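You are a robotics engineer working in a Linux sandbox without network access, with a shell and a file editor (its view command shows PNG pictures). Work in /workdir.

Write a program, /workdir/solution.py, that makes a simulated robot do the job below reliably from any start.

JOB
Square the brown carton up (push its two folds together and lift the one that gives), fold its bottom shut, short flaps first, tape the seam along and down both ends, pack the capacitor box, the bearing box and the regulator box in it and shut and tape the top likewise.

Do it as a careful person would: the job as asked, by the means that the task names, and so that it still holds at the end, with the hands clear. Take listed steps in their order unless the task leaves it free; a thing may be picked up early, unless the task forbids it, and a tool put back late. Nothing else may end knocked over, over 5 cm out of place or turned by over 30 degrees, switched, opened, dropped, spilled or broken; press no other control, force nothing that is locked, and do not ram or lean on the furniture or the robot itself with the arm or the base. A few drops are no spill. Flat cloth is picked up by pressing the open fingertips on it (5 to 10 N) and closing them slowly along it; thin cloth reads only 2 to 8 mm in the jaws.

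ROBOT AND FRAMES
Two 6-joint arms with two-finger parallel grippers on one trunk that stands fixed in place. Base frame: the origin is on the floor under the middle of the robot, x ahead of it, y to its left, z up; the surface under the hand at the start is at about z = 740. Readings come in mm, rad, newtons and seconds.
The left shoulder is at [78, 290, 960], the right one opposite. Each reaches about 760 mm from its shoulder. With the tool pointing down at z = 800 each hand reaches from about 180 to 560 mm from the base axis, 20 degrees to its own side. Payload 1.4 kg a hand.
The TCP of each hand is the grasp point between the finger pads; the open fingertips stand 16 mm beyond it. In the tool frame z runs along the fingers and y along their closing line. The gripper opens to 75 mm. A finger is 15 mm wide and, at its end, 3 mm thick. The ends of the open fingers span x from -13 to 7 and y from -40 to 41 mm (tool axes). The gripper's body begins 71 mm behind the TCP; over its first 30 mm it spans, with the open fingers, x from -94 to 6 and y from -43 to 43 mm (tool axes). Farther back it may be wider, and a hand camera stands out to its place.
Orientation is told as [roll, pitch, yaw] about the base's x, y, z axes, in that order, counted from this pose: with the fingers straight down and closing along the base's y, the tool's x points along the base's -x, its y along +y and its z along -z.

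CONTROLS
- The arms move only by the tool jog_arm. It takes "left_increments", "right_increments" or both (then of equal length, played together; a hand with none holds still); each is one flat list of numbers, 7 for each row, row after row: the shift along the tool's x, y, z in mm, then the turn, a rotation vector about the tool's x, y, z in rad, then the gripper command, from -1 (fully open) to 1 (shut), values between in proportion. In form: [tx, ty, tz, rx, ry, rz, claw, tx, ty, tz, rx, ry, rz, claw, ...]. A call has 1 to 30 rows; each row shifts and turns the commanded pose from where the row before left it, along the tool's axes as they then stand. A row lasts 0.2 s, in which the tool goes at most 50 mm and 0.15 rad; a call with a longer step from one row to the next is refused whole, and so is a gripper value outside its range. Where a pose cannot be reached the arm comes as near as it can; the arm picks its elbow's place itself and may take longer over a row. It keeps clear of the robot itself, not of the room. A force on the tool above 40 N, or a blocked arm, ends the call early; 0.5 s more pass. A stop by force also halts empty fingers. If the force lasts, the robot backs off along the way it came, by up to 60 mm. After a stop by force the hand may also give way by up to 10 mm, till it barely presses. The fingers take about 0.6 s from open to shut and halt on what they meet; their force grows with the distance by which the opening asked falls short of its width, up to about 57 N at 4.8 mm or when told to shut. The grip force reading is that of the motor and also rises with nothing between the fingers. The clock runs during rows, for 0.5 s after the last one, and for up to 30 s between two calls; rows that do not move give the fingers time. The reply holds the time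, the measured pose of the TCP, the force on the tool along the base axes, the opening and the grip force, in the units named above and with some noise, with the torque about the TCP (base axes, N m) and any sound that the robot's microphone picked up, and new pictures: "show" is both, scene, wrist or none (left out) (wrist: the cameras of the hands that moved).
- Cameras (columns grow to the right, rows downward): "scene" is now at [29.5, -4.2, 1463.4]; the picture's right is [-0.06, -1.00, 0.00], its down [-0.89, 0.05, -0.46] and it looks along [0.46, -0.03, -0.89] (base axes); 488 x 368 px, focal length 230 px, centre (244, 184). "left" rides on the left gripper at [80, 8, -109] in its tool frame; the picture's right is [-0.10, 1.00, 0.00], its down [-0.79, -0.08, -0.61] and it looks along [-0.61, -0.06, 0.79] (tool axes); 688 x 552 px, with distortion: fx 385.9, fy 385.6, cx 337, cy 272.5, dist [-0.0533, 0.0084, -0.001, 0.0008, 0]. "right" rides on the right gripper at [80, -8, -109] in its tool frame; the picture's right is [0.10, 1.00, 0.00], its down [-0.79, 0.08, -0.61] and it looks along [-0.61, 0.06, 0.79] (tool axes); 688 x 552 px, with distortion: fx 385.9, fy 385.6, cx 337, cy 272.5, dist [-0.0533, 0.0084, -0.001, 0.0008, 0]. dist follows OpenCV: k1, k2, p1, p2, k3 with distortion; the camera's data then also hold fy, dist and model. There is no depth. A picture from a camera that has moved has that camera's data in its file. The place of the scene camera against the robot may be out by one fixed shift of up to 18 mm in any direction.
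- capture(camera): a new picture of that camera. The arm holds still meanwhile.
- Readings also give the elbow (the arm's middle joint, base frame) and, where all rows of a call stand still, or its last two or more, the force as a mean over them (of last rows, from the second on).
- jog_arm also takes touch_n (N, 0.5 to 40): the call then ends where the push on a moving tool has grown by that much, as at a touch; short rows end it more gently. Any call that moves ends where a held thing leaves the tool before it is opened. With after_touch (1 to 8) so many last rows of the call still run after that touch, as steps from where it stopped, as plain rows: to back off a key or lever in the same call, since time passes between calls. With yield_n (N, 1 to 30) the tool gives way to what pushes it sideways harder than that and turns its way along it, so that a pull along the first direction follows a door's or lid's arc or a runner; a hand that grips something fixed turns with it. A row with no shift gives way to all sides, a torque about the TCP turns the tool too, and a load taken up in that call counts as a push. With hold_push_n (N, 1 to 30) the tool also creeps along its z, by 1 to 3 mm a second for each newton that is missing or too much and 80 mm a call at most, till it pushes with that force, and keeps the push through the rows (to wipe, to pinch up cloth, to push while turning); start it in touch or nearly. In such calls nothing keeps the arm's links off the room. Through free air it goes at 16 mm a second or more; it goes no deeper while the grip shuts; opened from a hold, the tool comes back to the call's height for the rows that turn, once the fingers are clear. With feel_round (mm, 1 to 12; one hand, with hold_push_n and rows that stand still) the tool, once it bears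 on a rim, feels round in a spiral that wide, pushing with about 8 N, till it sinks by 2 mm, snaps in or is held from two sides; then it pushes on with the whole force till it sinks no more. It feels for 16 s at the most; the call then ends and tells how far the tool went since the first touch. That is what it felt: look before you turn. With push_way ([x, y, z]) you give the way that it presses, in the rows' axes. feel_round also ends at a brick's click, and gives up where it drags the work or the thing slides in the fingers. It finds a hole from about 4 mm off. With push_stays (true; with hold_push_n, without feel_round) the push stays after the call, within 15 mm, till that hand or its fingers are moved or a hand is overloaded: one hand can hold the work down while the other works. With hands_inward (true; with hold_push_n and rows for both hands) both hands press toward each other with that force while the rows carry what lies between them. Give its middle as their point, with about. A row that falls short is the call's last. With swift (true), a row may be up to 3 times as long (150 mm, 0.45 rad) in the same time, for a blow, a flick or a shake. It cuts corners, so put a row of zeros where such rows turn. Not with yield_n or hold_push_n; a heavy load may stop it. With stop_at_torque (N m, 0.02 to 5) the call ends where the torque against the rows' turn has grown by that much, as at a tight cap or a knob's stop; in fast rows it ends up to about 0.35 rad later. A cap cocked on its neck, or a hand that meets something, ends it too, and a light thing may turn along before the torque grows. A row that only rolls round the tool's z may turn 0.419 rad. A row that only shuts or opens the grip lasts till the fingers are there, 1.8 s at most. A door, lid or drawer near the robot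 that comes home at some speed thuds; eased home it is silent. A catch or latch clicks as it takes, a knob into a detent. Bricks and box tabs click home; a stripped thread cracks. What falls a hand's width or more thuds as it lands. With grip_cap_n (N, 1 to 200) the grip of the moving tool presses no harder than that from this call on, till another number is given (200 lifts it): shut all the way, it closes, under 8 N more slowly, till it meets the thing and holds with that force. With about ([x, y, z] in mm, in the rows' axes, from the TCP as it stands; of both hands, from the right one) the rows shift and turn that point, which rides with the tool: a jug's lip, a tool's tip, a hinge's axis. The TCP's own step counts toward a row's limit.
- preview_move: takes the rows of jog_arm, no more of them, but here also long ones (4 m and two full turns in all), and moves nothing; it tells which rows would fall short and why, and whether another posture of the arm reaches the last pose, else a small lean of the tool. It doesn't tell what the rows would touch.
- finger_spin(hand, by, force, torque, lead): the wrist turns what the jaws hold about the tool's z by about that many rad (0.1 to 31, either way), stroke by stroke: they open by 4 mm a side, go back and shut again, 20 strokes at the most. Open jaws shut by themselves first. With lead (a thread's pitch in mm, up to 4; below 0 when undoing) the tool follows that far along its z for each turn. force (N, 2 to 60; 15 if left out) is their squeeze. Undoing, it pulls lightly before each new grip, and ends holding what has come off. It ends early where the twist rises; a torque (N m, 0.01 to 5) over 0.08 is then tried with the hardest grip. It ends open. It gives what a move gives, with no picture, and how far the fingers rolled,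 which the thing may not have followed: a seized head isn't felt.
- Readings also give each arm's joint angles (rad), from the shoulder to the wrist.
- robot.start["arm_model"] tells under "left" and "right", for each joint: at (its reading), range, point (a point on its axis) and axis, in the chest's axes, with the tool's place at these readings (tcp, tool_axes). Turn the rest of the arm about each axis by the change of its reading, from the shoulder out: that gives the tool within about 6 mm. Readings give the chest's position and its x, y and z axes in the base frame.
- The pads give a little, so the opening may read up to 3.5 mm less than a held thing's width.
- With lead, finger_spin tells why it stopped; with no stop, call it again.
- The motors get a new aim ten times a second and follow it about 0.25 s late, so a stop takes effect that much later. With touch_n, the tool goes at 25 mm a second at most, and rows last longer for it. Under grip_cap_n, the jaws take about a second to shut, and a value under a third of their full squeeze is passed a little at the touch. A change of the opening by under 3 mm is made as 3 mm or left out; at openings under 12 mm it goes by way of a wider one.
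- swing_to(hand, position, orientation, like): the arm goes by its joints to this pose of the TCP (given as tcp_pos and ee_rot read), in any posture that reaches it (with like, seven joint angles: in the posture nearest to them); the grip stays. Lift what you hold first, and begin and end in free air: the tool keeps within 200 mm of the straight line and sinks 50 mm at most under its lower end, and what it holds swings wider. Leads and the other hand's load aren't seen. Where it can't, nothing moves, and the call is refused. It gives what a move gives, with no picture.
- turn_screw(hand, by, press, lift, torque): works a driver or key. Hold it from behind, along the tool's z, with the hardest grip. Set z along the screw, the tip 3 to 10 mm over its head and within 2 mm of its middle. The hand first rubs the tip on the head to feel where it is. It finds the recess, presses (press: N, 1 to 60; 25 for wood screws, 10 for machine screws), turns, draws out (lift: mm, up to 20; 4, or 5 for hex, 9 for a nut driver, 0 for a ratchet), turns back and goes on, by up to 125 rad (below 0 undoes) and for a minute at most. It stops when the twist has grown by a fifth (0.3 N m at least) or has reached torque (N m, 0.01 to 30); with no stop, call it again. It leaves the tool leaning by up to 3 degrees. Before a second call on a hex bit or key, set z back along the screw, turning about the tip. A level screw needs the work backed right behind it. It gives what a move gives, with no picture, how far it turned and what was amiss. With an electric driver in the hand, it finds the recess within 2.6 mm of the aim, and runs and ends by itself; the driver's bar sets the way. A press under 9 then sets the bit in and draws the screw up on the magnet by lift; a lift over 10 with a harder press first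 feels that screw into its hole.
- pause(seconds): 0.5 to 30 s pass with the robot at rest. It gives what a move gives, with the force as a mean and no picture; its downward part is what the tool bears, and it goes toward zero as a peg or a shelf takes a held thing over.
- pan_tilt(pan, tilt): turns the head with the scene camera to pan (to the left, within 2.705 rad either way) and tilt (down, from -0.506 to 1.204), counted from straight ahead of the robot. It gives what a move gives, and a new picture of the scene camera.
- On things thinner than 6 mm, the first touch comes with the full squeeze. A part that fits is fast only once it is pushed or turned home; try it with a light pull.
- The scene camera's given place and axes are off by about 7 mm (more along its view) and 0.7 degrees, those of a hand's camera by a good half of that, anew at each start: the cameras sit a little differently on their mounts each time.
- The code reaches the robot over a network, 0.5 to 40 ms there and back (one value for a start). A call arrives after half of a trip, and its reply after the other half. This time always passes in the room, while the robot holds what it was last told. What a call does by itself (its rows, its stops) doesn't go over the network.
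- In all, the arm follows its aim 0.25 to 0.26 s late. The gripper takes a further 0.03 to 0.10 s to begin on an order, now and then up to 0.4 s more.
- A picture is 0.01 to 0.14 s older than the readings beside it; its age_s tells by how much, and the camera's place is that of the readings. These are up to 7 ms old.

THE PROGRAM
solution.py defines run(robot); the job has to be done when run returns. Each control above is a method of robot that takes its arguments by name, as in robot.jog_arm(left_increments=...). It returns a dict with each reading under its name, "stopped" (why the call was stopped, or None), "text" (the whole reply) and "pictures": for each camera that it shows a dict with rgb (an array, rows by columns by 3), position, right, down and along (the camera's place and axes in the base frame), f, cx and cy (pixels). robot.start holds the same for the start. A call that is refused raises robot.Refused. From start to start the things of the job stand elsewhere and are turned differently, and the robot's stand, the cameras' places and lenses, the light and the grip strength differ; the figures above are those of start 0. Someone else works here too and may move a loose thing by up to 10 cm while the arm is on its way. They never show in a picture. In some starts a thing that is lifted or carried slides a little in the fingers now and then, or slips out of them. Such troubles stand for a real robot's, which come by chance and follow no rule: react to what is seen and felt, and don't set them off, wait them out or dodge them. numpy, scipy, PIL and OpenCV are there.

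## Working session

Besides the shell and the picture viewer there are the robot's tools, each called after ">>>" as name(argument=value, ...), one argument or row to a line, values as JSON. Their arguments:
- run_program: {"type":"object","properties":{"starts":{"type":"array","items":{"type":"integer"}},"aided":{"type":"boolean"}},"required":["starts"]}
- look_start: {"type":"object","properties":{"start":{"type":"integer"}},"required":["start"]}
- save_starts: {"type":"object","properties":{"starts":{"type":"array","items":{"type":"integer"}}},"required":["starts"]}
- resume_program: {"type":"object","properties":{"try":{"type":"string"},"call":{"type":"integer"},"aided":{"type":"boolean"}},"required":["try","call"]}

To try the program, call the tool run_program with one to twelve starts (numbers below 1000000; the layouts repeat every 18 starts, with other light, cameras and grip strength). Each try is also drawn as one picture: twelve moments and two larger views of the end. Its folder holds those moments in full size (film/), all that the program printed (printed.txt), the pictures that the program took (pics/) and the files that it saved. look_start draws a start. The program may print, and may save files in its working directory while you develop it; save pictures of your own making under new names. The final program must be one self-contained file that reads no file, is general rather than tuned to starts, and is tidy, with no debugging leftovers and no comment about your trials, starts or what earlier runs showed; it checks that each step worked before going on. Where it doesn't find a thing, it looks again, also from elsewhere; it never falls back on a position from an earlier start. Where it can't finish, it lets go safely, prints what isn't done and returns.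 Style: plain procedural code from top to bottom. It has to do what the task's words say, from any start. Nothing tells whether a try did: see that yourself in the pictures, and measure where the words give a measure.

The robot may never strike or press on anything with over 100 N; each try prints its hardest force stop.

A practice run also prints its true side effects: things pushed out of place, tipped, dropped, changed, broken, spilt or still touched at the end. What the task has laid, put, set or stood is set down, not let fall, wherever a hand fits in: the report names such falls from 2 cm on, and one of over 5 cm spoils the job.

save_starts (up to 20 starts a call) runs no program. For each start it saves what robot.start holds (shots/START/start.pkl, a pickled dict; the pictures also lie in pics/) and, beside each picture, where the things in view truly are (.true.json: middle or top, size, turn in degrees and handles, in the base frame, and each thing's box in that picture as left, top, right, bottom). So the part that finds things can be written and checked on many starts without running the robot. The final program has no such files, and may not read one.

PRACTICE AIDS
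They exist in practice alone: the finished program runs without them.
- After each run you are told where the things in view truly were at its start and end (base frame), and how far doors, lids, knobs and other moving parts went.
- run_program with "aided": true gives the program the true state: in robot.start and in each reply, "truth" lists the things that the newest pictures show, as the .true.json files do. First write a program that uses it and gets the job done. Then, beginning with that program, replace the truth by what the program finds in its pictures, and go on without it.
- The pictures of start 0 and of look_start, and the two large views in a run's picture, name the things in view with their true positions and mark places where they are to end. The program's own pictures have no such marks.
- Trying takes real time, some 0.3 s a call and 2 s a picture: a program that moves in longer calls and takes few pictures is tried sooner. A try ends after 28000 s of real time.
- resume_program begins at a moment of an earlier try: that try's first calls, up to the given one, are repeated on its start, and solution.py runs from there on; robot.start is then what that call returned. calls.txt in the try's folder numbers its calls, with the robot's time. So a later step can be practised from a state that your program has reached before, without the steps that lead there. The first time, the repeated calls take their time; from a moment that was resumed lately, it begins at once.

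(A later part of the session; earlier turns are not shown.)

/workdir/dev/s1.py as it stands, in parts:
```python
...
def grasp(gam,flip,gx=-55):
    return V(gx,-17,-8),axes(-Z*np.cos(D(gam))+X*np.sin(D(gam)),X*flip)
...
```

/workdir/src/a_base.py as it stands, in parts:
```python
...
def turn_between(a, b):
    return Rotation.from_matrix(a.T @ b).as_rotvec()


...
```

View /workdir/runs/089_start65/c0025_left.png

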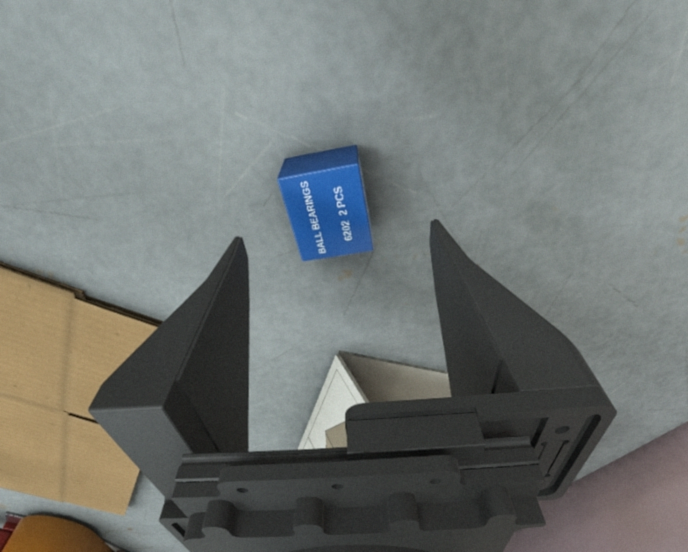

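```bash
cd /workdir/src; ./sub c_job.py <<'E'
def box_grasp(name):
    """The most upright grasp that is within reach and clear of the other things: pose and span, or None."""
===>
def box_grasp(name, like=None):
    """The most upright grasp that is within reach and clear of the other things: pose and span, or None."""
=====
            choices.append((cost, pose, span))
===>
            choices.append((cost + (0 if like is None else 90 * np.linalg.norm(turn_between(like, R))), pose, span))
=====
    pose, span = box_grasp(name) or grasp
===>

    # What the camera tells holds only while the wrist stays turned as it is.
    pose, span = box_grasp(name, grasp[0][1]) or grasp
E
sed -n 215,700p c_job.py
```

```text
        way = min(angle / 70, 1)
        pivot = edge + way * (foot - edge) + (12 * np.sin(np.pi * way) + 6 * np.sin(2 * rad(angle))) * Z
        swing = turn(way * (yaw - carton["yaw"]) * Z)
        tip = pivot + turn(-rad(angle) * along) @ (start - edge)
        return goal + swing @ (tip - goal), swing @ turn(-rad(angle - lag) * along) @ R

    move({"right": [tipped(angle) for angle in (14, 28, 42, 56, 70)]}, step=25, spin=0.1)
    carton.update(stance=stance, at=goal, yaw=yaw)
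    move({"right": [tipped(80, 4), tipped(90, 14)]}, step=12)
    note("tipped")
    grip("right", 60)
    move({"right": [shifted(tipped(90, 35), 80 * Z)]})
    step_aside("right")
    look_at_carton()
    if np.linalg.norm(carton["at"] - goal) > 55:
        carton["stance"] = "lying"
    require(carton["stance"] == stance, "the carton does not stand")


def lead_carton(path, step, twist=0.0):
    """Takes the carton between two fingertips on its end walls and leads their midpoint along (place, direction)s."""
    def station(middle, yaw, force, spare=0, rise=0):
        along, aims = turn(yaw * Z) @ X, {}
        for hand, side in SIDE.items():
            tip = middle - side * (LENGTH / 2 + BOARD + spare) * along + rise * Z
            aims[hand] = poker(hand, tip, turn(side * twist * Z) @ along, side * 38, side * force * along)
        return aims

    first, last = path[0], path[-1]
    move({hand: route(hand, station(*first, 0, 45, 90)[hand], station(*first, 0, 25)[hand]) for hand in SIDE}, opening=0)
    confirm_carton()
    move(together(station(*first, 0), station(*first, 8)), step=10)
    move(together(*(station(*numbers, 8) for numbers in path), station(*last, 0), station(*last, 0, 25)), step=step, spin=0.1)
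    move({hand: route(hand, station(*last, 0, 45, 90)[hand], aside(hand)) for hand in SIDE})


def slide_carton(site):
    look_at_carton()
    at, yaw = state["carton"]["at"], state["carton"]["yaw"]
    lead_carton([(at + way * (site["at"] - at) + (rim_height() - TABLE - 35) * Z, yaw + way * (site["yaw"] - yaw))
                 for way in np.linspace(0, 1, 5)], 20)
    look_at_carton()
    require(carton_near(site, 25), "the carton did not come along")


def carton_near(site, limit):
    carton = state["carton"]
    return np.linalg.norm(carton["at"] - site["at"]) < limit and abs(carton["yaw"] - site["yaw"]) < limit / 150


# ---------------------------------------------------------------- flaps

def rim_height():
    """Height of the long flaps' hinges on the side that is up."""
    return TABLE + HEIGHT + (FLAP if state["carton"]["stance"] == "inverted" else BOARD / 2)


def long_hinge(side):
    """Middle of the hinge of the far (side 1) or the near (side -1) long flap."""
    carton, (along, across) = state["carton"], carton_axes()
    wall = WIDTH * blend(along, across, np.degrees(carton["skew"]))
    return carton["at"] + side * (wall + BOARD * across) / 2 + (rim_height() - TABLE) * Z


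def hold_near_flap(holder):
    """Pinches the near long flap and slides the carton to the work place by it. Returns the hand's pose."""
    def hold(hinge, toward):
        return hinge - HOLD_BACK * toward + 48 * Z, axes(toward - Z, -toward)

    look_at_carton()
    carton, toward = state["carton"], SIDE[holder] * carton_axes()[0]
    pinch = hold(long_hinge(-1), toward)
    move({holder: route(holder, shifted(pinch, 70 * Z - 30 * toward)) + [shifted(pinch, 55 * Z)]}, opening=55)
    confirm_carton()
    move({holder: [pinch]}, step=28)
    take_hold(holder, "long flap", BOARD)
    carton.update(at=WORK_PLACE, yaw=-np.pi / 2)
    pinch = hold(WORK_PLACE + (rim_height() - TABLE) * Z - (WIDTH + BOARD) / 2 * X, -SIDE[holder] * Y)
    move({holder: [pinch, loaded(holder, pinch, -4 * Z)]}, step=20)
    carton.update(carton_in(look("scene")) or {})
    return pinch


def fold_short_flap(holder, pusher, tilt):
    """One hand holds the carton; the other pushes the short flap on its side as far past shut as it goes."""
    pinch = hold_near_flap(holder)
    carton, (along, across) = state["carton"], carton_axes()
    out, loose = SIDE[holder] * along, not carton["floor"] and carton["flaps"]["right"] < LOCKING_FOLD
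    hinge = long_hinge(-1) + (LENGTH + BOARD) / 2 * out + (WIDTH + BOARD) / 2 * across - BOARD * Z

    # A loose carton is pushed close to the held wall, so that the flap folds before the walls skew.
    def push(angle):
        outward = blend(out, Z, max(angle, 0))
        tip = hinge + PUSH_RADIUS * (np.cos(rad(max(angle, 0))) * Z - np.sin(rad(angle)) * out) + 4 * outward
        nearer = np.interp(angle, (25, 65, 120), (20 + 19 * loose, 20, 8))
        facing = blend(out, -across, np.interp(angle, (25, 65), (8 * loose, 0)))
        return tip - nearer * across, axes(blend(-Z, -facing, np.interp(angle, (10, 100, 165), (45, 33, 3))), facing)

    # The long flap is held leaning outward, or it would bar the short one.
    def hold(force):
        R = turn(rad(tilt) * along)
        return loaded(holder, (pinch[0] + 48 * (R @ Z - Z), R @ pinch[1]), force)

    move({pusher: route(pusher, shifted(push(-60), 40 * out + 10 * Z)) + [push(-55)], holder: [hold(-4 * Z)]})
    hinge += carton_offset(pusher)[0]
    reach = hinge - pose_of(holder)[0]
    move({pusher: [push(-10)]}, step=12, opening=45)
    angle, force, radial, stalls = -5.0, 1.5, 0.0, 0
    while angle < 175 and stalls < (1 if angle > 145 else 5):
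        goal = min(angle + 14, 185)
        press = force * blend(out, Z, max(angle, 0))
        state["opening"][pusher] = np.interp(goal, (50, 85), (45, 15))
        move({pusher: [loaded(pusher, push(goal), radial * blend(Z, -out, angle) - press)],
              holder: [hold(0.8 * press * (1, 1, 0) - 4 * Z)]}, step=12)
        hinge[:2] = (pose_of(holder)[0] + reach)[:2]
        arm = pose_of(pusher)[0] - 4 * blend(out, Z, max(angle, 0)) - hinge
        reached = 90 - np.degrees(np.arctan2(arm[2], -arm @ out))
        note("F %.1f %.1f angle %.0f r %.0f" % (force, radial, reached, np.hypot(arm @ out, arm[2])))
        force = np.clip(force + 0.1 * (goal + 3 - reached), 0, 10)
        radial = np.clip(0.7 * radial + 0.15 * (PUSH_RADIUS - np.hypot(arm @ out, arm[2])), -3, 3)
        angle, stalls = max(angle, reached), (stalls + 1) * (reached < angle + 3)
    note("folded", pusher, round(angle), tilt)
    back = [push(a) for a in np.linspace(angle, min(angle, 75), 4)]
    move({pusher: back + [shifted(push(min(angle, 60)), 30 * Z + 60 * out)], holder: [hold(-2 * Z)]}, step=25)
    move({holder: [pinch]})
    grip(holder, 45)
    move({holder: [shifted(pinch, 65 * Z)]})
    step_aside("left", "right")
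    carton["flaps"][pusher] = min(max(carton["flaps"][pusher], KEPT_FOLD * angle), 90)


def fold_short_flaps():
    """Folds the right short flap till it holds the carton square, then both far enough past shut to stay level."""
    flaps = state["carton"]["flaps"]
    for tilt in (5, 5, 5, 9, 9, 9, 12):
        holder, pusher = ("left", "right") if flaps["right"] < max(LOCKING_FOLD, flaps["left"]) else ("right", "left")
        if flaps[pusher] < 83:
            fold_short_flap(holder, pusher, tilt)
            look_at_carton()
            if abs(state["carton"]["skew"] - np.pi / 2) > rad(13):
                flaps.update(left=0.0, right=10.0)
    require(min(flaps["left"], flaps["right"]) > 77, "a short flap does not stay folded")


def flap_pinch(side, depth, radius, angle):
    """The left hand at the left end of a long flap that is bent by an angle."""
    along, across = carton_axes()
    up = blend(Z, -side * across, angle)
    swing = turn(max(rad(-88) - state["carton"]["yaw"], 0) * Z)
    return long_hinge(side) + (depth - LENGTH / 2) * along + radius * up, swing @ axes(along - 0.35 * up, -up)


def roll_long_flap(side, pinch):
    """Slides the carton by the pinched flap and rolls that over its hinge, or back up where it does not go down."""
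    state["holding"].add("left")
    state["carton"].update(FAR_CREASE_SITE if side > 0 else TAPE_SITE)
    move({"left": [pinch(0)]}, step=20, spin=0.08)
    along = carton_axes()[0]
    move({"left": [loaded("left", pinch(angle), -7 * Z, long_hinge(side) - 30 * along, side * min(angle / 40, 0.35) * along)
                   for angle in (0, 0, 10, 20, 35, 50, 65, 82)]}, step=10, spin=0.1)
    note("rolled", np.degrees(turn_between(pinch(82)[1], pose_of("left")[1])))
    if np.linalg.norm(turn_between(pinch(82)[1], pose_of("left")[1])) > rad(10):
        move({"left": [pinch(angle) for angle in (50, 25, 0, -15, 0)]}, step=12)
        return 0.0
    ask("pause", seconds=6)
    move({"left": [pinch(65), pinch(43)]}, step=12)
    return 43.0


def crease_long_flap(name):
    """Pinches the left end of a long flap and folds it down, so that it stays leaning over the carton."""
    look_at_carton()
    flaps, side = state["carton"]["flaps"], 1 if name == "far" else -1
    if flaps[name]:
        return
    move({"left": route("left", flap_pinch(side, -40, 100, 0)) + [flap_pinch(side, -30, 60, 0)]}, opening=45)
    confirm_carton()

    # Fingers that miss the flap go deeper; those that butt on the other flap's edge take it nearer to its hinge.
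    depth, radius = 19, 58
    for _ in range(3):
        move({"left": [flap_pinch(side, depth, radius, 0)]}, step=20)
        if grip("left", 0, grip_cap_n=200) < 1:
            depth += 13
        else:
            flaps[name] = roll_long_flap(side, partial(flap_pinch, side, depth, radius))
            depth, radius = depth - 6, 48
        grip("left", 30)
        if flaps[name]:
            break
    move({"left": [shifted(flap_pinch(side, -27, 60, flaps[name]), 8 * X)]})
    require(flaps[name], f"the {name} long flap did not fold")


# ---------------------------------------------------------------- the tape gun

def gun_grasp(place, yaw):
    return place + turn(yaw * Z) @ GUN_GRASP[0], turn(yaw * Z) @ GUN_GRASP[1]


def gun_near(place, yaw):
    return np.linalg.norm((state["gun"][0] - place)[:2]) < 32 and abs(wrapped(heading(state["gun"][1]) - yaw)) < rad(13)


def lead_gun(path):
    """Takes the resting gun by its handle at the first pose, leads it through the others and lets go."""
    move({"right": route("right", above("right", path[0], 130)) + [above("right", path[0], 75)]}, opening=62)
    offset = gun_offset()
    path = [shifted(pose, offset) for pose in path]
    move({"right": [shifted(path[0], 40 * Z), path[0]]}, step=20)
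    take_hold("right", "tape gun's handle", 27)
    move({"right": [loaded("right", pose, 3 * Z) for pose in path] + path[-1:]}, step=20, spin=0.1)
    grip("right", 70)
    move({"right": [leaned_into_reach("right", shifted(path[-1], height * Z - 40 * path[-1][1][:, 2])) for height in (10, 80)]})
    step_aside("right")


def shift_gun(goal, goal_yaw):
    """Slides the gun to a place, and turns it as far toward a direction as the wrist allows."""
    place, G = state["gun"]
    shift, choices = (goal - place) * (1, 1, 0), []
    for way, share in itertools.product((1, -1), np.linspace(0, 1, 9)):
        path = []
        for t in np.linspace(0, 1, 6):
            swing = turn(t * share * wrapped(goal_yaw - heading(G)) * Z)
            handle = place + t * (shift + 12 * unit(shift)) + swing @ G @ GUN_HANDLE
            out = (handle - (60, -300, 0)) * (1, 1, 0)
            pointing = blend(-Z, unit(out), np.interp(np.linalg.norm(out), (460, 680), (0, 50)))
            path.append((handle + 15 * pointing, axes(pointing, way * swing @ G @ X * (1, 1, 0))))
        choices.append((all(reachable("right", pose, 0.06) for pose in path), share, path))
    lead_gun(max(choices, key=lambda choice: choice[:2])[2])


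def roll_gun_over():
    """Rolls the gun about its handle, away from the carton, onto its edge."""
    place, G = state["gun"]
    handle, axis, path = place + G @ GUN_HANDLE, unit(G @ X * (1, 1, 0)), []
    for angle in rad(np.linspace(0, 72, 7)):
        origin, rolled = resting_gun(turn(angle * axis) @ G, (0, 0, 0))
        R = turn(angle * axis) @ axes(-Z, -axis)
        path.append((vec(*handle[:2], (origin + rolled @ GUN_HANDLE)[2]) + 10 * R[:, 2], R))
    lead_gun(path)


def tip_gun():
    """Nudges the gun off its edge with a fingertip on its roll: right side up, where there is room for that."""
    place, G = state["gun"]
    hub = place + G @ GUN_HUB

    def room(way):
        return min(inside_table(hub + 90 * way), np.linalg.norm(hub + 90 * way - state["carton"]["at"]) - 150, 20)

    way, R = max((-G[:, 2], G[:, 2]), key=room), axes(-Z, (60, -300, 0) - hub)
    over, beside, through, clear = (leaned_into_reach("right", (hub + reach * way + height * Z, R))
                                    for reach, height in ((-70, 150), (-60, 38), (30, 45), (0, 150)))
    move({"right": route("right", over) + [beside]}, opening=0)
    move({"right": [through, clear]}, step=15)
    step_aside("right")


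def bring_gun(site):
    """Gets the gun to lie right side up at a site."""
    for _ in range(9):
        locate_gun()
        facing = round(state["gun"][1][2, 2])
        goal = site if facing > 0 else GUN_ROLLING_SITE
        if not facing:
            tip_gun()
        elif not gun_near(*goal):
            shift_gun(*goal)
        elif facing < 0:
            roll_gun_over()
        else:
            return
    raise RuntimeError("the tape gun does not come to its place")


def carrying_gun(pose, force=0 * Z):
    """The aim that holds the gun at the hand's pose and presses its roller with a force."""
    G = pose[1] @ state["gun in hand"][1].T
    origin = pose[0] - G @ state["gun in hand"][0]
    moment = np.cross(G @ (ROLLER - GUN_BALANCE), force) / 1000
    return loaded("right", pose, GUN_WEIGHT * Z + force, origin + G @ GUN_BALANCE, moment)


def gun_aim(roller, along, lean, force=0 * Z):
    """The aim for the gun upright on its roller, with its handle leaning against the carton's direction."""
    down = blend(-Z, along, lean)
    G = axes(np.cross(down, blend(along, Z, lean)), down)
    tip, R = state["gun in hand"]
    return carrying_gun((roller + G @ (tip - ROLLER), G @ R), force)


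def gun_waiting(height=45):
    return gun_aim(vec(450, -485, TABLE + height), turn(rad(-70) * Z) @ X, 0)


def gun_spheres(pose):
    spheres = np.array([(33 + 30 * np.cos(angle), 7.5 + 30 * np.sin(angle), 0, 30) for angle in np.arange(8) * np.pi / 4]
                       + [(x, y, z, 13) for x, y in ((141, -50), (125, -24)) for z in (-17, 17)])
    return np.c_[pose[0] + (spheres[:, :3] - GUN_GRASP[0]) @ GUN_GRASP[1] @ pose[1].T, spheres[:, 3]]


def gun_rising(pose):
    """Aims that turn the gun from lying to upright, no higher than it takes to clear table and carton."""
    carton, aims = state["carton"], []
    bulk = LENGTH + 10, WIDTH + 10, rim_height() - TABLE + FLAP * np.cos(rad(min(carton["flaps"].values())))
    start, end = (solve_arm("right", aim)[0] for aim in (carrying_gun(shifted(pose, 50 * Z)), gun_waiting()))
    for q in np.linspace(start, end, 11)[1:-1]:
        aim = arm_chain("right", q)[-1]
        for lift in range(0, 260, 10):
            spheres = gun_spheres(shifted(aim, (lift - 40) * Z))
            if (spheres[:, 2] - spheres[:, 3]).min() > TABLE + 25 and clearance(spheres, carton["at"], carton["yaw"], bulk) > 30:
                break
        aims.append(shifted(aim, lift * Z))
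    return [carrying_gun(shifted(pose, 50 * Z))] + aims + [gun_waiting()]


def take_gun():
    if "right" in state["holding"]:
        return
    bring_gun(GUN_REST)
    pose = gun_grasp(state["gun"][0], heading(state["gun"][1]))
    move({"right": route("right", shifted(pose, 100 * Z)) + [shifted(pose, 70 * Z)]}, opening=60)
    pose = shifted(pose, gun_offset())
    move({"right": [shifted(pose, 55 * Z), pose]}, step=20)
    settle("right", pose)
    take_hold("right", "tape gun's handle", 23)
    state["gun in hand"] = GUN_GRASP
    note("gun held")
    move({"right": [carrying_gun(shifted(pose, 10 * Z))] + gun_rising(pose)}, step=30)


def rest_gun():
    if "right" in state["holding"]:
        pose = gun_grasp(*GUN_REST)
        state["gun in hand"] = GUN_GRASP
        move({"right": gun_rising(pose)[::-1]}, step=30)
        move({"right": [carrying_gun(shifted(pose, 20 * Z)), pose]}, step=12)
        grip("right", 60)
        del state["gun in hand"]
        move({"right": [shifted(pose, 100 * Z)]})
        step_aside("right")
    bring_gun(GUN_REST)


def return_gun():
    bring_gun(state["gun home"])


# ---------------------------------------------------------------- taping

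def seam_top():
    return state["carton"]["at"] + (rim_height() + BOARD / 2 - TABLE) * Z


def roller_at():
    """Where the readings put the roller: along the seam, across it and above it."""
    (tip, R), (grasp, Q) = pose_of("right"), state["gun in hand"]
    return turn(-state["carton"]["yaw"] * Z) @ (tip + R @ Q.T @ (ROLLER - grasp) - seam_top())


def roll(*stations):
    """Runs the roller through stations: place along the seam, height over it, lean, and the push both ways.

    The roller is steered back onto the last station in those directions in which it does not bear on the carton.
    """
    along, (place, height, _, push, press) = carton_axes()[0], stations[-1]
    goal, free = vec(place, 0, height), vec(0, 0.5, not press) if push or press else np.ones(3)
    frame, heard = turn(state["carton"]["yaw"] * Z), ""
    for way in (stations, stations[-1:], stations[-1:]):
        heard += move({"right": [gun_aim(seam_top() + frame @ (state["steering"] + (place, 0, height)), along, lean,
                                         push * along - press * Z) for place, height, lean, push, press in way]}, step=10)
        error = free * (goal - roller_at())
        state["steering"] = np.clip(state["steering"] + 0.7 * error, -35, 35)
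        note("roll", np.round(stations[-1]), state["steering"].round(), heard)
        if abs(error).max() < 5:
            break
    return heard


def press_flaps():
    """Comes down astride both long flaps with the open left hand and holds them shut."""
    carton, (along, across) = state["carton"], carton_axes()
    spot = seam_top() - 40 * along
    R = above("left", (spot, axes(along - Z, -along)), 70)[1]
    move({"left": route("left", (spot - 90 * along + 100 * Z, R)) + [(spot + 70 * Z, R)]}, opening=75)
    confirm_carton()
    shift, twist = carton_offset("left")
    spot += shift - shift @ along * along
    R = turn(turn_between(np.eye(3), twist) @ along * along) @ R

    # The jaws close as the flaps go down, so that the fingertips need not slide on them.
    for height, force, opening in ((66, 0, 75), (44, 1, 75), (38, 2.5, 62), (30, 4, 52), (18, 7, 45), (0, 18, 42)):
        move({"left": [loaded("left", (spot + height * Z, R), force * (0.1 * along - Z))]}, step=12, opening=opening)
    note("pressed", turn(-carton["yaw"] * Z) @ (pose_of("left")[0] - spot))
    spot -= carton["at"]
    carton.update(carton_in(look("scene"), flaps=SHUT) or {})
    require(abs(vec(across, Z) @ (pose_of("left")[0] - carton["at"] - spot)).max() < 15, "the long flaps did not shut")


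def sight_gun():
    """Measures how the gun sits in the fingers."""
    view, (tip, R) = look("scene"), pose_of("right")
    G = R @ state["gun in hand"][1].T
    shift, twist, share = displacement(view, gun_shape(view, tip - G @ GUN_GRASP[0], G), tip)
    require(share > 0.25, "the tape gun is not seen in the hand")
    G = twist @ G
    state["gun in hand"] = GUN_GRASP[0] - G.T @ shift, G.T @ R
    note("sighted", share)


def sight_roller():
    """Measures where the roller is on the half-taped seam, and moves the carton's place to match."""
    view, carton, (tip, R), (grasp, Q) = look("scene"), state["carton"], pose_of("right"), state["gun in hand"]
    top = seam_top()[2]
    strip = prism(itertools.product((-60, LENGTH / 2 + BOARD), (-24, 24)), top, top)

    def shape(numbers):
        x, y, yaw = numbers[:3]
        G = turn(numbers[5:]) @ R @ Q.T
        return (carton_shape(carton, (x, y, yaw, carton["skew"])) + [("tape", strip @ turn(yaw * Z).T + (x, y, 0))]
                + gun_shape(view, vec(*numbers[3:5], top + 12) - G @ ROLLER, G))

    guess = vec(*carton["at"][:2], carton["yaw"], *(tip + R @ Q.T @ (ROLLER - grasp))[:2], 0, 0, 0)
    numbers = fit(view, shape, guess, (7, 7, 0.04, 7, 7, 0.06, 0.06, 0.06), 0.0005)[0]
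    seen = vec(*numbers[3:5] - numbers[:2], 0) @ turn(numbers[2] * Z)
    note("sighted", "roller", seen[:2].round(), roller_at()[:2].round())
    carton["at"] = carton["at"] + np.clip(roller_at() - seen, -20, 20)[:2] @ carton_axes()


def feel_far_wall():
    """Corrects the carton's place by the roller that bears on its far end wall."""
    error = roller_at()[0] - 121
    require(abs(error) < 30, "the far end wall was missed")
    state["carton"]["at"] = state["carton"]["at"] + error * carton_axes()[0]


def start_tape():
    """Sticks the tape low on the far end wall and rolls it up and onto the seam."""
    (along, _), top = carton_axes(), seam_top()
    move({"right": [gun_waiting(top[2] - TABLE), gun_aim(top + 160 * along + 5 * Z, along, -8)]})
    sight_gun()
    state["steering"] = np.zeros(3)
    roll((155, -58, -10, 0, 0))
    first = roll((135, -58, -10, 0, 0), (120, -58, -10, -3.5, 0))
    feel_far_wall()
    first += roll((121, -58, -10, -6, 0), (121, -50, -10, -6, 0), (121, -40, -10, -6, 0))
    feel_far_wall()
    heard = roll((121, -30, -9, -6, 0), (121, -20, -7, -6, 0), (121, -18, -6, -2, 0))

    # The roller climbs in small steps till it slips in over the corner, and then dabs its way over the flaps' ends.
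    for height in range(-12, 31, 6):
        heard += roll((117 - height / 3, height, -4, -1.8, 0))
        if roller_at()[0] < 100:
            break
    require(roller_at()[0] < 100, "a long flap stands up")
    require("rip" in first + heard, "the tape did not take")
    level = roller_at()[2]
    for place in (99, 86):
        heard += roll((place, level + 2, -3, 0, 0), (place, level - 3, -3, 0, 6))
    level = roller_at()[2]
    heard += roll((70, level, -1, -1, 7))
    require(roller_at()[0] < 95, "the roller caught on the carton's edge")
    heard += roll((50, level, 0, -1, 8), (35, level, 0, -1, 10))
    state["carton"]["flaps"].update(SHUT)
    return heard


def hold_down(place, offset):
    """Sets the shut left fingers on the carton, at a place along the seam and an offset beyond it."""
    along, across = carton_axes()
    hold = (seam_top() + place * along + offset * across,
            axes(blend(blend(along, -across, 47), -Z, 25), -Z) @ turn(rad(-70) * Z))
    now = pose_of("left")
    move({"left": [now, shifted(now, 30 * Z - 20 * along)]})
    move({"left": route("left", shifted(hold, 25 * Z))}, opening=0)
    move({"left": [hold, loaded("left", hold, -13 * Z)]}, step=15)


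def finish_tape():
    """Rolls on along the seam, leans the blade clear, feels for the near edge and rolls down the wall."""
    level, heard = roller_at()[2] + 3, ""
    for place, lean, pull in ((0, 4, -1), (-30, 9, -1), (-52, 14, -0.5), (-58, 28, 0), (-63, 41, 0), (-68, 54, 0)):
        heard += roll((place, level, lean, pull, 7))
    sight_roller()
```

```bash
cat /tmp/drop.py; cat /workdir/src/mk
```

```text
def gun_truth():
    t=DEV['all']['red tape gun']; return [t['centre'],t['yaw'],t['tilt'],'' if 'red tape gun' in DEV['truth'] else 'old']
for _n in ('tip_gun','shift_gun','roll_gun_over'):
    wrap(_n,lambda r,*a,_n=_n: log('   ',DEV['n'],_n,*gun_truth()))
def drops():
    rng=np.random.default_rng(int(abs(DEV['all']['red tape gun']['centre'][0])))
    state['carton'].update(at=WORK_PLACE)
    try:
      for i in range(N_DROPS):
        attempt(bring_gun,GUN_REST)
        global gun_rising
        full=gun_rising; k=rng.integers(5,13)
        gun_rising=lambda pose: full(pose)[:k]
        take_gun(); gun_rising=full
        grip('right',75); ask('pause',seconds=1); del state['gun in hand']; let_go()
        log(DEV['n'],'dropped at',k,*gun_truth())
      attempt(return_gun)
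    except RuntimeError as e: raise ValueError(e)
STEPS=[STEPS[0],('drops',drops)]; N_DROPS=6
#!/bin/bash
# ./mk [count] [run call] ; LOOK=b_look.py for vision
cd /workdir/src
R=None; n=${2/./_start}; [[ $n == *start* ]] || n="${n}_*"; [ -n "$2" ] && R="('$(basename $(ls -d ../runs/$n | tail -1))',$3)"
(cat a_base.py ${LOOK:-b_look.py} c_job.py devwrap.py $EXTRA; echo "RESUME=$R; COUNT=${1:-99}") > ../solution.py
[ -z "$NODRY" ] && python3 dry.py $V
```

```bash
cd /workdir/src; sed -i 's/N_DROPS=6/N_DROPS=4/' /tmp/drop.py; EXTRA=/tmp/drop.py NODRY=1 ./mk; python3 -c "import ast;ast.parse(open('/workdir/solution.py').read())"
```

```text
(no output)
```

>>> run_program(
  starts=[1,4,8,11,15],
  aided=true,
)

```text
start 1: the program ran to its end; ended at 182 s after 122 calls; force stops 0; side effects: pk gun is still touched; picture: runs/090_start1/film.png
truly, at the start (base frame, mm): brown carton middle [445.0, -152.0, 742.0], turned -88.0 degrees; capacitor box middle [353.0, 257.0, 758.0], turned 151.0 degrees; brown carton inside top [401.0, -153.0, 818.0], turned -88.0 degrees; bearing box middle [486.0, 185.0, 754.0], turned -122.0 degrees; regulator box middle [378.0, 42.0, 762.0], turned 155.0 degrees; brown carton left bottom flap middle [359.0, -119.0, 748.0], turned to 0.0 degrees (shut 90.0, open 0.0); brown carton front bottom flap middle [356.0, -155.0, 742.0], turned to 0.0 degrees (shut 90.0, open 0.0); brown carton back bottom flap middle [361.0, -304.0, 751.0], turned to 0.0 degrees (shut 90.0, open 0.0); brown carton left wall middle [444.0, -116.0, 748.0], turned to 2.0 degrees (shut 90.0, open 0.0); brown carton back wall middle [450.0, -301.0, 751.0], turned to 178.0 degrees (shut 90.0, open 0.0); brown carton left top flap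 middle [529.0, -114.0, 748.0], turned to 0.0 degrees (shut 90.0, open 0.0); brown carton front top flap middle [534.0, -149.0, 742.0], turned to 0.0 degrees (shut 90.0, open 0.0); brown carton back top flap middle [539.0, -298.0, 751.0], turned to 0.0 degrees (shut 90.0, open 0.0); red tape gun middle [467.0, -522.0, 769.0], turned 9.0 degrees
truly, at the end (base frame, mm): capacitor box middle [353.0, 257.0, 758.0], turned 151.0 degrees; brown carton inside top [415.0, -105.0, 818.0], turned -99.0 degrees; bearing box middle [486.0, 185.0, 754.0], turned -122.0 degrees; regulator box middle [379.0, 43.0, 762.0], turned 157.0 degrees; red tape gun middle [676.0, -487.0, 769.0], turned 96.0 degrees; brown carton back top flap middle [523.0, -274.0, 751.0], turned to 0.3 degrees (shut 90.0, open 0.0); brown carton back wall middle [435.0, -260.0, 751.0], turned to 178.0 degrees (shut 90.0, open 0.0)
truly, parts that move: brown carton left bottom flap turns from 90 (shut) to 0 (open) degrees: 0 at the start, 0 to 0 on the way, 0 at the end; brown carton front bottom flap turns from 90 (shut) to 0 (open) degrees: 0 at the start, 0 to 0 on the way, 0 at the end; brown carton back bottom flap turns from 90 (shut) to 0 (open) degrees: 0 at the start, 0 to 0.2 on the way, 0.2 at the end; brown carton left wall turns from 90 (shut) to 0 (open) degrees: 2 at the start, 2 to 2 on the way, 2 at the end; brown carton back wall turns from 90 (shut) to 0 (open) degrees: 178 at the start, 178 to 178 on the way, 178 at the end; brown carton left top flap turns from 90 (shut) to 0 (open) degrees: 0 at the start, 0 to 0.3 on the way, 0.3 at the end; brown carton front top flap turns from 90 (shut) to 0 (open) degrees: 0 at the start, 0 to 0 on the way, 0 at the end; brown carton back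 top flap turns from 90 (shut) to 0 (open) degrees: 0 at the start, 0 to 0.3 on the way, 0.3 at the end

start 4: the program ran to its end; ended at 266 s after 171 calls; force stops 0; side effects: none; picture: runs/090_start4/film.png
truly, at the start (base frame, mm): brown carton middle [440.0, -175.0, 742.0], turned -90.0 degrees; capacitor box middle [302.0, -25.0, 758.0], turned -4.0 degrees; brown carton inside top [395.0, -175.0, 818.0], turned -90.0 degrees; bearing box middle [430.0, 42.0, 754.0], turned 141.0 degrees; regulator box middle [361.0, 126.0, 762.0], turned -96.0 degrees; brown carton front bottom flap middle [351.0, -175.0, 742.0], turned to 0.0 degrees (shut 90.0, open 0.0); brown carton left bottom flap middle [355.0, -140.0, 748.0], turned to 0.0 degrees (shut 90.0, open 0.0); brown carton left wall middle [440.0, -140.0, 748.0], turned to 2.0 degrees (shut 90.0, open 0.0); brown carton back bottom flap middle [351.0, -325.0, 751.0], turned to 0.0 degrees (shut 90.0, open 0.0); brown carton back wall middle [440.0, -325.0, 751.0], turned to 178.0 degrees (shut 90.0, open 0.0); brown carton left top flap middle [525.0, -140.0, 748.0], turned to 0.0 degrees (shut 90.0, open 0.0); brown carton front top flap middle [529.0, -175.0, 742.0], turned to 0.0 degrees (shut 90.0, open 0.0); brown carton back top flap middle [529.0, -325.0, 751.0], turned to 0.0 degrees (shut 90.0, open 0.0)
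truly, at the end (base frame, mm): capacitor box middle [284.0, 14.0, 758.0], turned 46.0 degrees; brown carton inside top [398.0, -84.0, 818.0], turned -94.0 degrees; bearing box middle [431.0, 53.0, 754.0], turned 151.0 degrees; regulator box middle [361.0, 126.0, 762.0], turned -96.0 degrees; red tape gun middle [369.0, -556.0, 769.0], turned 38.0 degrees; brown carton back bottom flap middle [344.0, -231.0, 751.0], turned to 0.4 degrees (shut 90.0, open 0.0); brown carton back wall middle [433.0, -237.0, 751.0], turned to 178.0 degrees (shut 90.0, open 0.0); brown carton back top flap middle [521.0, -242.0, 751.0], turned to 0.4 degrees (shut 90.0, open 0.0)
truly, parts that move: brown carton front bottom flap turns from 90 (shut) to 0 (open) degrees: 0 at the start, -0.1 to 0 on the way, -0 at the end; brown carton left bottom flap turns from 90 (shut) to 0 (open) degrees: 0 at the start, 0 to 0.3 on the way, 0.3 at the end; brown carton left wall turns from 90 (shut) to 0 (open) degrees: 2 at the start, 2 to 2 on the way, 2 at the end; brown carton back bottom flap turns from 90 (shut) to 0 (open) degrees: 0 at the start, 0 to 0.4 on the way, 0.4 at the end; brown carton back wall turns from 90 (shut) to 0 (open) degrees: 178 at the start, 178 to 178 on the way, 178 at the end; brown carton left top flap turns from 90 (shut) to 0 (open) degrees: 0 at the start, 0 to 0.2 on the way, 0.2 at the end; brown carton front top flap turns from 90 (shut) to 0 (open) degrees: 0 at the start, 0 to 0 on the way, 0 at the end; brown carton back top flap turns from 90 (shut) to 0 (open) degrees: 0 at the start, 0 to 0.4 on the way, 0.4 at the end

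start 8: the program ran to its end; ended at 299 s after 199 calls; force stops 0; side effects: none; picture: runs/090_start8/film.png
truly, at the start (base frame, mm): brown carton middle [539.0, -193.0, 742.0], turned -103.0 degrees; capacitor box middle [351.0, -29.0, 758.0], turned 142.0 degrees; brown carton inside top [496.0, -183.0, 818.0], turned -103.0 degrees; bearing box middle [372.0, 69.0, 754.0], turned 58.0 degrees; regulator box middle [543.0, 102.0, 762.0], turned -100.0 degrees; brown carton back bottom flap middle [418.0, -319.0, 751.0], turned to 0.0 degrees (shut 90.0, open 0.0); brown carton front bottom flap middle [453.0, -173.0, 742.0], turned to 0.0 degrees (shut 90.0, open 0.0); brown carton left bottom flap middle [464.0, -140.0, 748.0], turned to 0.0 degrees (shut 90.0, open 0.0); brown carton back wall middle [505.0, -339.0, 751.0], turned to 178.0 degrees (shut 90.0, open 0.0); brown carton left wall middle [547.0, -159.0, 748.0], turned to 2.0 degrees (shut 90.0, open 0.0); brown carton back top flap middle [591.0, -360.0, 751.0], turned to 0.0 degrees (shut 90.0, open 0.0); brown carton front top flap middle [626.0, -214.0, 742.0], turned to 0.0 degrees (shut 90.0, open 0.0); brown carton left top flap middle [630.0, -179.0, 748.0], turned to 0.0 degrees (shut 90.0, open 0.0)
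truly, at the end (base frame, mm): capacitor box middle [351.0, -29.0, 758.0], turned 142.0 degrees; brown carton inside top [543.0, -121.0, 818.0], turned -126.0 degrees; bearing box middle [372.0, 69.0, 754.0], turned 58.0 degrees; regulator box middle [543.0, 102.0, 762.0], turned -100.0 degrees; red tape gun middle [702.0, -470.0, 769.0], turned 91.0 degrees; brown carton back top flap middle [562.0, -321.0, 751.0], turned to 0.3 degrees (shut 90.0, open 0.0); brown carton back wall middle [491.0, -268.0, 751.0], turned to 178.0 degrees (shut 90.0, open 0.0); carton leaflet middle [845.0, -190.0, 873.0], turned -84.0 degrees; brown carton left top flap middle [669.0, -169.0, 748.0], turned to 0.1 degrees (shut 90.0, open 0.0)
truly, parts that move: brown carton back bottom flap turns from 90 (shut) to 0 (open) degrees: 0 at the start, 0 to 0.5 on the way, 0.1 at the end; brown carton front bottom flap turns from 90 (shut) to 0 (open) degrees: 0 at the start, 0 to 0.2 on the way, 0.2 at the end; brown carton left bottom flap turns from 90 (shut) to 0 (open) degrees: 0 at the start, 0 to 0.2 on the way, 0.2 at the end; brown carton back wall turns from 90 (shut) to 0 (open) degrees: 178 at the start, 178 to 178 on the way, 178 at the end; brown carton left wall turns from 90 (shut) to 0 (open) degrees: 2 at the start, 2 to 2 on the way, 2 at the end; brown carton back top flap turns from 90 (shut) to 0 (open) degrees: 0 at the start, 0 to 0.4 on the way, 0.3 at the end; brown carton front top flap turns from 90 (shut) to 0 (open) degrees: 0 at the start, 0 to 0 on the way, 0 at the end; brown carton left top flap turns from 90 (shut) to 0 (open) degrees: 0 at the start, 0 to 0.1 on the way, 0.1 at the end

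start 11: the program ran to its end; ended at 302 s after 205 calls; force stops 0; side effects: none; picture: runs/090_start11/film.png
truly, at the start (base frame, mm): brown carton middle [340.0, -143.0, 742.0], turned -88.0 degrees; capacitor box middle [232.0, 101.0, 758.0], turned -39.0 degrees; brown carton inside top [296.0, -145.0, 818.0], turned -88.0 degrees; bearing box middle [504.0, 117.0, 754.0], turned 130.0 degrees; regulator box middle [437.0, 233.0, 762.0], turned -48.0 degrees; brown carton front bottom flap middle [251.0, -147.0, 742.0], turned to 0.0 degrees (shut 90.0, open 0.0); brown carton left bottom flap middle [254.0, -112.0, 748.0], turned to 0.0 degrees (shut 90.0, open 0.0); brown carton left wall middle [339.0, -108.0, 748.0], turned to 2.0 degrees (shut 90.0, open 0.0); brown carton back bottom flap middle [258.0, -297.0, 751.0], turned to 0.0 degrees (shut 90.0, open 0.0); brown carton back wall middle [346.0, -293.0, 751.0], turned to 178.0 degrees (shut 90.0, open 0.0); brown carton left top flap middle [423.0, -105.0, 748.0], turned to 0.0 degrees (shut 90.0, open 0.0); brown carton front top flap middle [429.0, -140.0, 742.0], turned to 0.0 degrees (shut 90.0, open 0.0); brown carton back top flap middle [435.0, -289.0, 751.0], turned to 0.0 degrees (shut 90.0, open 0.0); red tape gun middle [367.0, -548.0, 769.0], turned 3.0 degrees
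truly, at the end (base frame, mm): capacitor box middle [229.0, 105.0, 758.0], turned -40.0 degrees; brown carton inside top [252.0, -52.0, 818.0], turned -64.0 degrees; bearing box middle [504.0, 117.0, 754.0], turned 130.0 degrees; regulator box middle [437.0, 233.0, 762.0], turned -48.0 degrees; red tape gun middle [362.0, -552.0, 769.0], turned -2.0 degrees; brown carton back bottom flap middle [277.0, -206.0, 751.0], turned to 0.0 degrees (shut 90.0, open 0.0); brown carton left top flap middle [354.0, 36.0, 748.0], turned to 0.0 degrees (shut 90.0, open 0.0)
truly, parts that move: brown carton front bottom flap turns from 90 (shut) to 0 (open) degrees: 0 at the start, 0 to 0 on the way, 0 at the end; brown carton left bottom flap turns from 90 (shut) to 0 (open) degrees: 0 at the start, 0 to 0 on the way, 0 at the end; brown carton left wall turns from 90 (shut) to 0 (open) degrees: 2 at the start, 2 to 2 on the way, 2 at the end; brown carton back bottom flap turns from 90 (shut) to 0 (open) degrees: 0 at the start, 0 to 0 on the way, 0 at the end; brown carton back wall turns from 90 (shut) to 0 (open) degrees: 178 at the start, 178 to 178 on the way, 178 at the end; brown carton left top flap turns from 90 (shut) to 0 (open) degrees: 0 at the start, 0 to 0 on the way, 0 at the end; brown carton front top flap turns from 90 (shut) to 0 (open) degrees: 0 at the start, 0 to 0 on the way, 0 at the end; brown carton back top flap turns from 90 (shut) to 0 (open) degrees: 0 at the start, 0 to 0 on the way, 0 at the end

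start 15: the program ran to its end; ended at 249 s after 164 calls; force stops 0; side effects: none; picture: runs/090_start15/film.png
truly, at the start (base frame, mm): brown carton middle [350.0, 5.0, 742.0], turned -85.0 degrees; capacitor box middle [532.0, 264.0, 758.0], turned 0.0 degrees; brown carton inside top [306.0, 2.0, 818.0], turned -85.0 degrees; bearing box middle [614.0, 100.0, 754.0], turned 90.0 degrees; regulator box middle [438.0, 223.0, 762.0], turned 109.0 degrees; brown carton back bottom flap middle [274.0, -151.0, 751.0], turned to 0.0 degrees (shut 90.0, open 0.0); brown carton front bottom flap middle [262.0, -2.0, 742.0], turned to 0.0 degrees (shut 90.0, open 0.0); brown carton left bottom flap middle [263.0, 33.0, 748.0], turned to 0.0 degrees (shut 90.0, open 0.0); brown carton back wall middle [362.0, -144.0, 751.0], turned to 178.0 degrees (shut 90.0, open 0.0); brown carton left wall middle [348.0, 40.0, 748.0], turned to 2.0 degrees (shut 90.0, open 0.0); brown carton back top flap middle [451.0, -137.0, 751.0], turned to 0.0 degrees (shut 90.0, open 0.0); brown carton front top flap middle [439.0, 12.0, 742.0], turned to 0.0 degrees (shut 90.0, open 0.0); brown carton left top flap middle [432.0, 47.0, 748.0], turned to 0.0 degrees (shut 90.0, open 0.0)
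truly, at the end (base frame, mm): brown carton middle [350.0, 5.0, 742.0], turned -85.0 degrees; capacitor box middle [532.0, 264.0, 758.0], turned 0.0 degrees; brown carton inside top [306.0, 2.0, 818.0], turned -85.0 degrees; bearing box middle [614.0, 100.0, 754.0], turned 90.0 degrees; regulator box middle [438.0, 223.0, 762.0], turned 109.0 degrees; red tape gun middle [506.0, -489.0, 769.0], turned 26.0 degrees; brown carton left wall middle [348.0, 40.0, 748.0], turned to 2.0 degrees (shut 90.0, open 0.0); brown carton left bottom flap middle [263.0, 33.0, 748.0], turned to 0.0 degrees (shut 90.0, open 0.0); brown carton back bottom flap middle [274.0, -151.0, 751.0], turned to 0.0 degrees (shut 90.0, open 0.0)
truly, parts that move: brown carton back bottom flap turns from 90 (shut) to 0 (open) degrees: 0 at the start, 0 to 0 on the way, 0 at the end; brown carton front bottom flap turns from 90 (shut) to 0 (open) degrees: 0 at the start, 0 to 0 on the way, 0 at the end; brown carton left bottom flap turns from 90 (shut) to 0 (open) degrees: 0 at the start, 0 to 0 on the way, 0 at the end; brown carton back wall turns from 90 (shut) to 0 (open) degrees: 178 at the start, 178 to 178 on the way, 178 at the end; brown carton left wall turns from 90 (shut) to 0 (open) degrees: 2 at the start, 2 to 2 on the way, 2 at the end; brown carton back top flap turns from 90 (shut) to 0 (open) degrees: 0 at the start, 0 to 0 on the way, 0 at the end; brown carton front top flap turns from 90 (shut) to 0 (open) degrees: 0 at the start, 0 to 0 on the way, 0 at the end; brown carton left top flap turns from 90 (shut) to 0 (open) degrees: 0 at the start, 0 to 0 on the way, 0 at the end
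```

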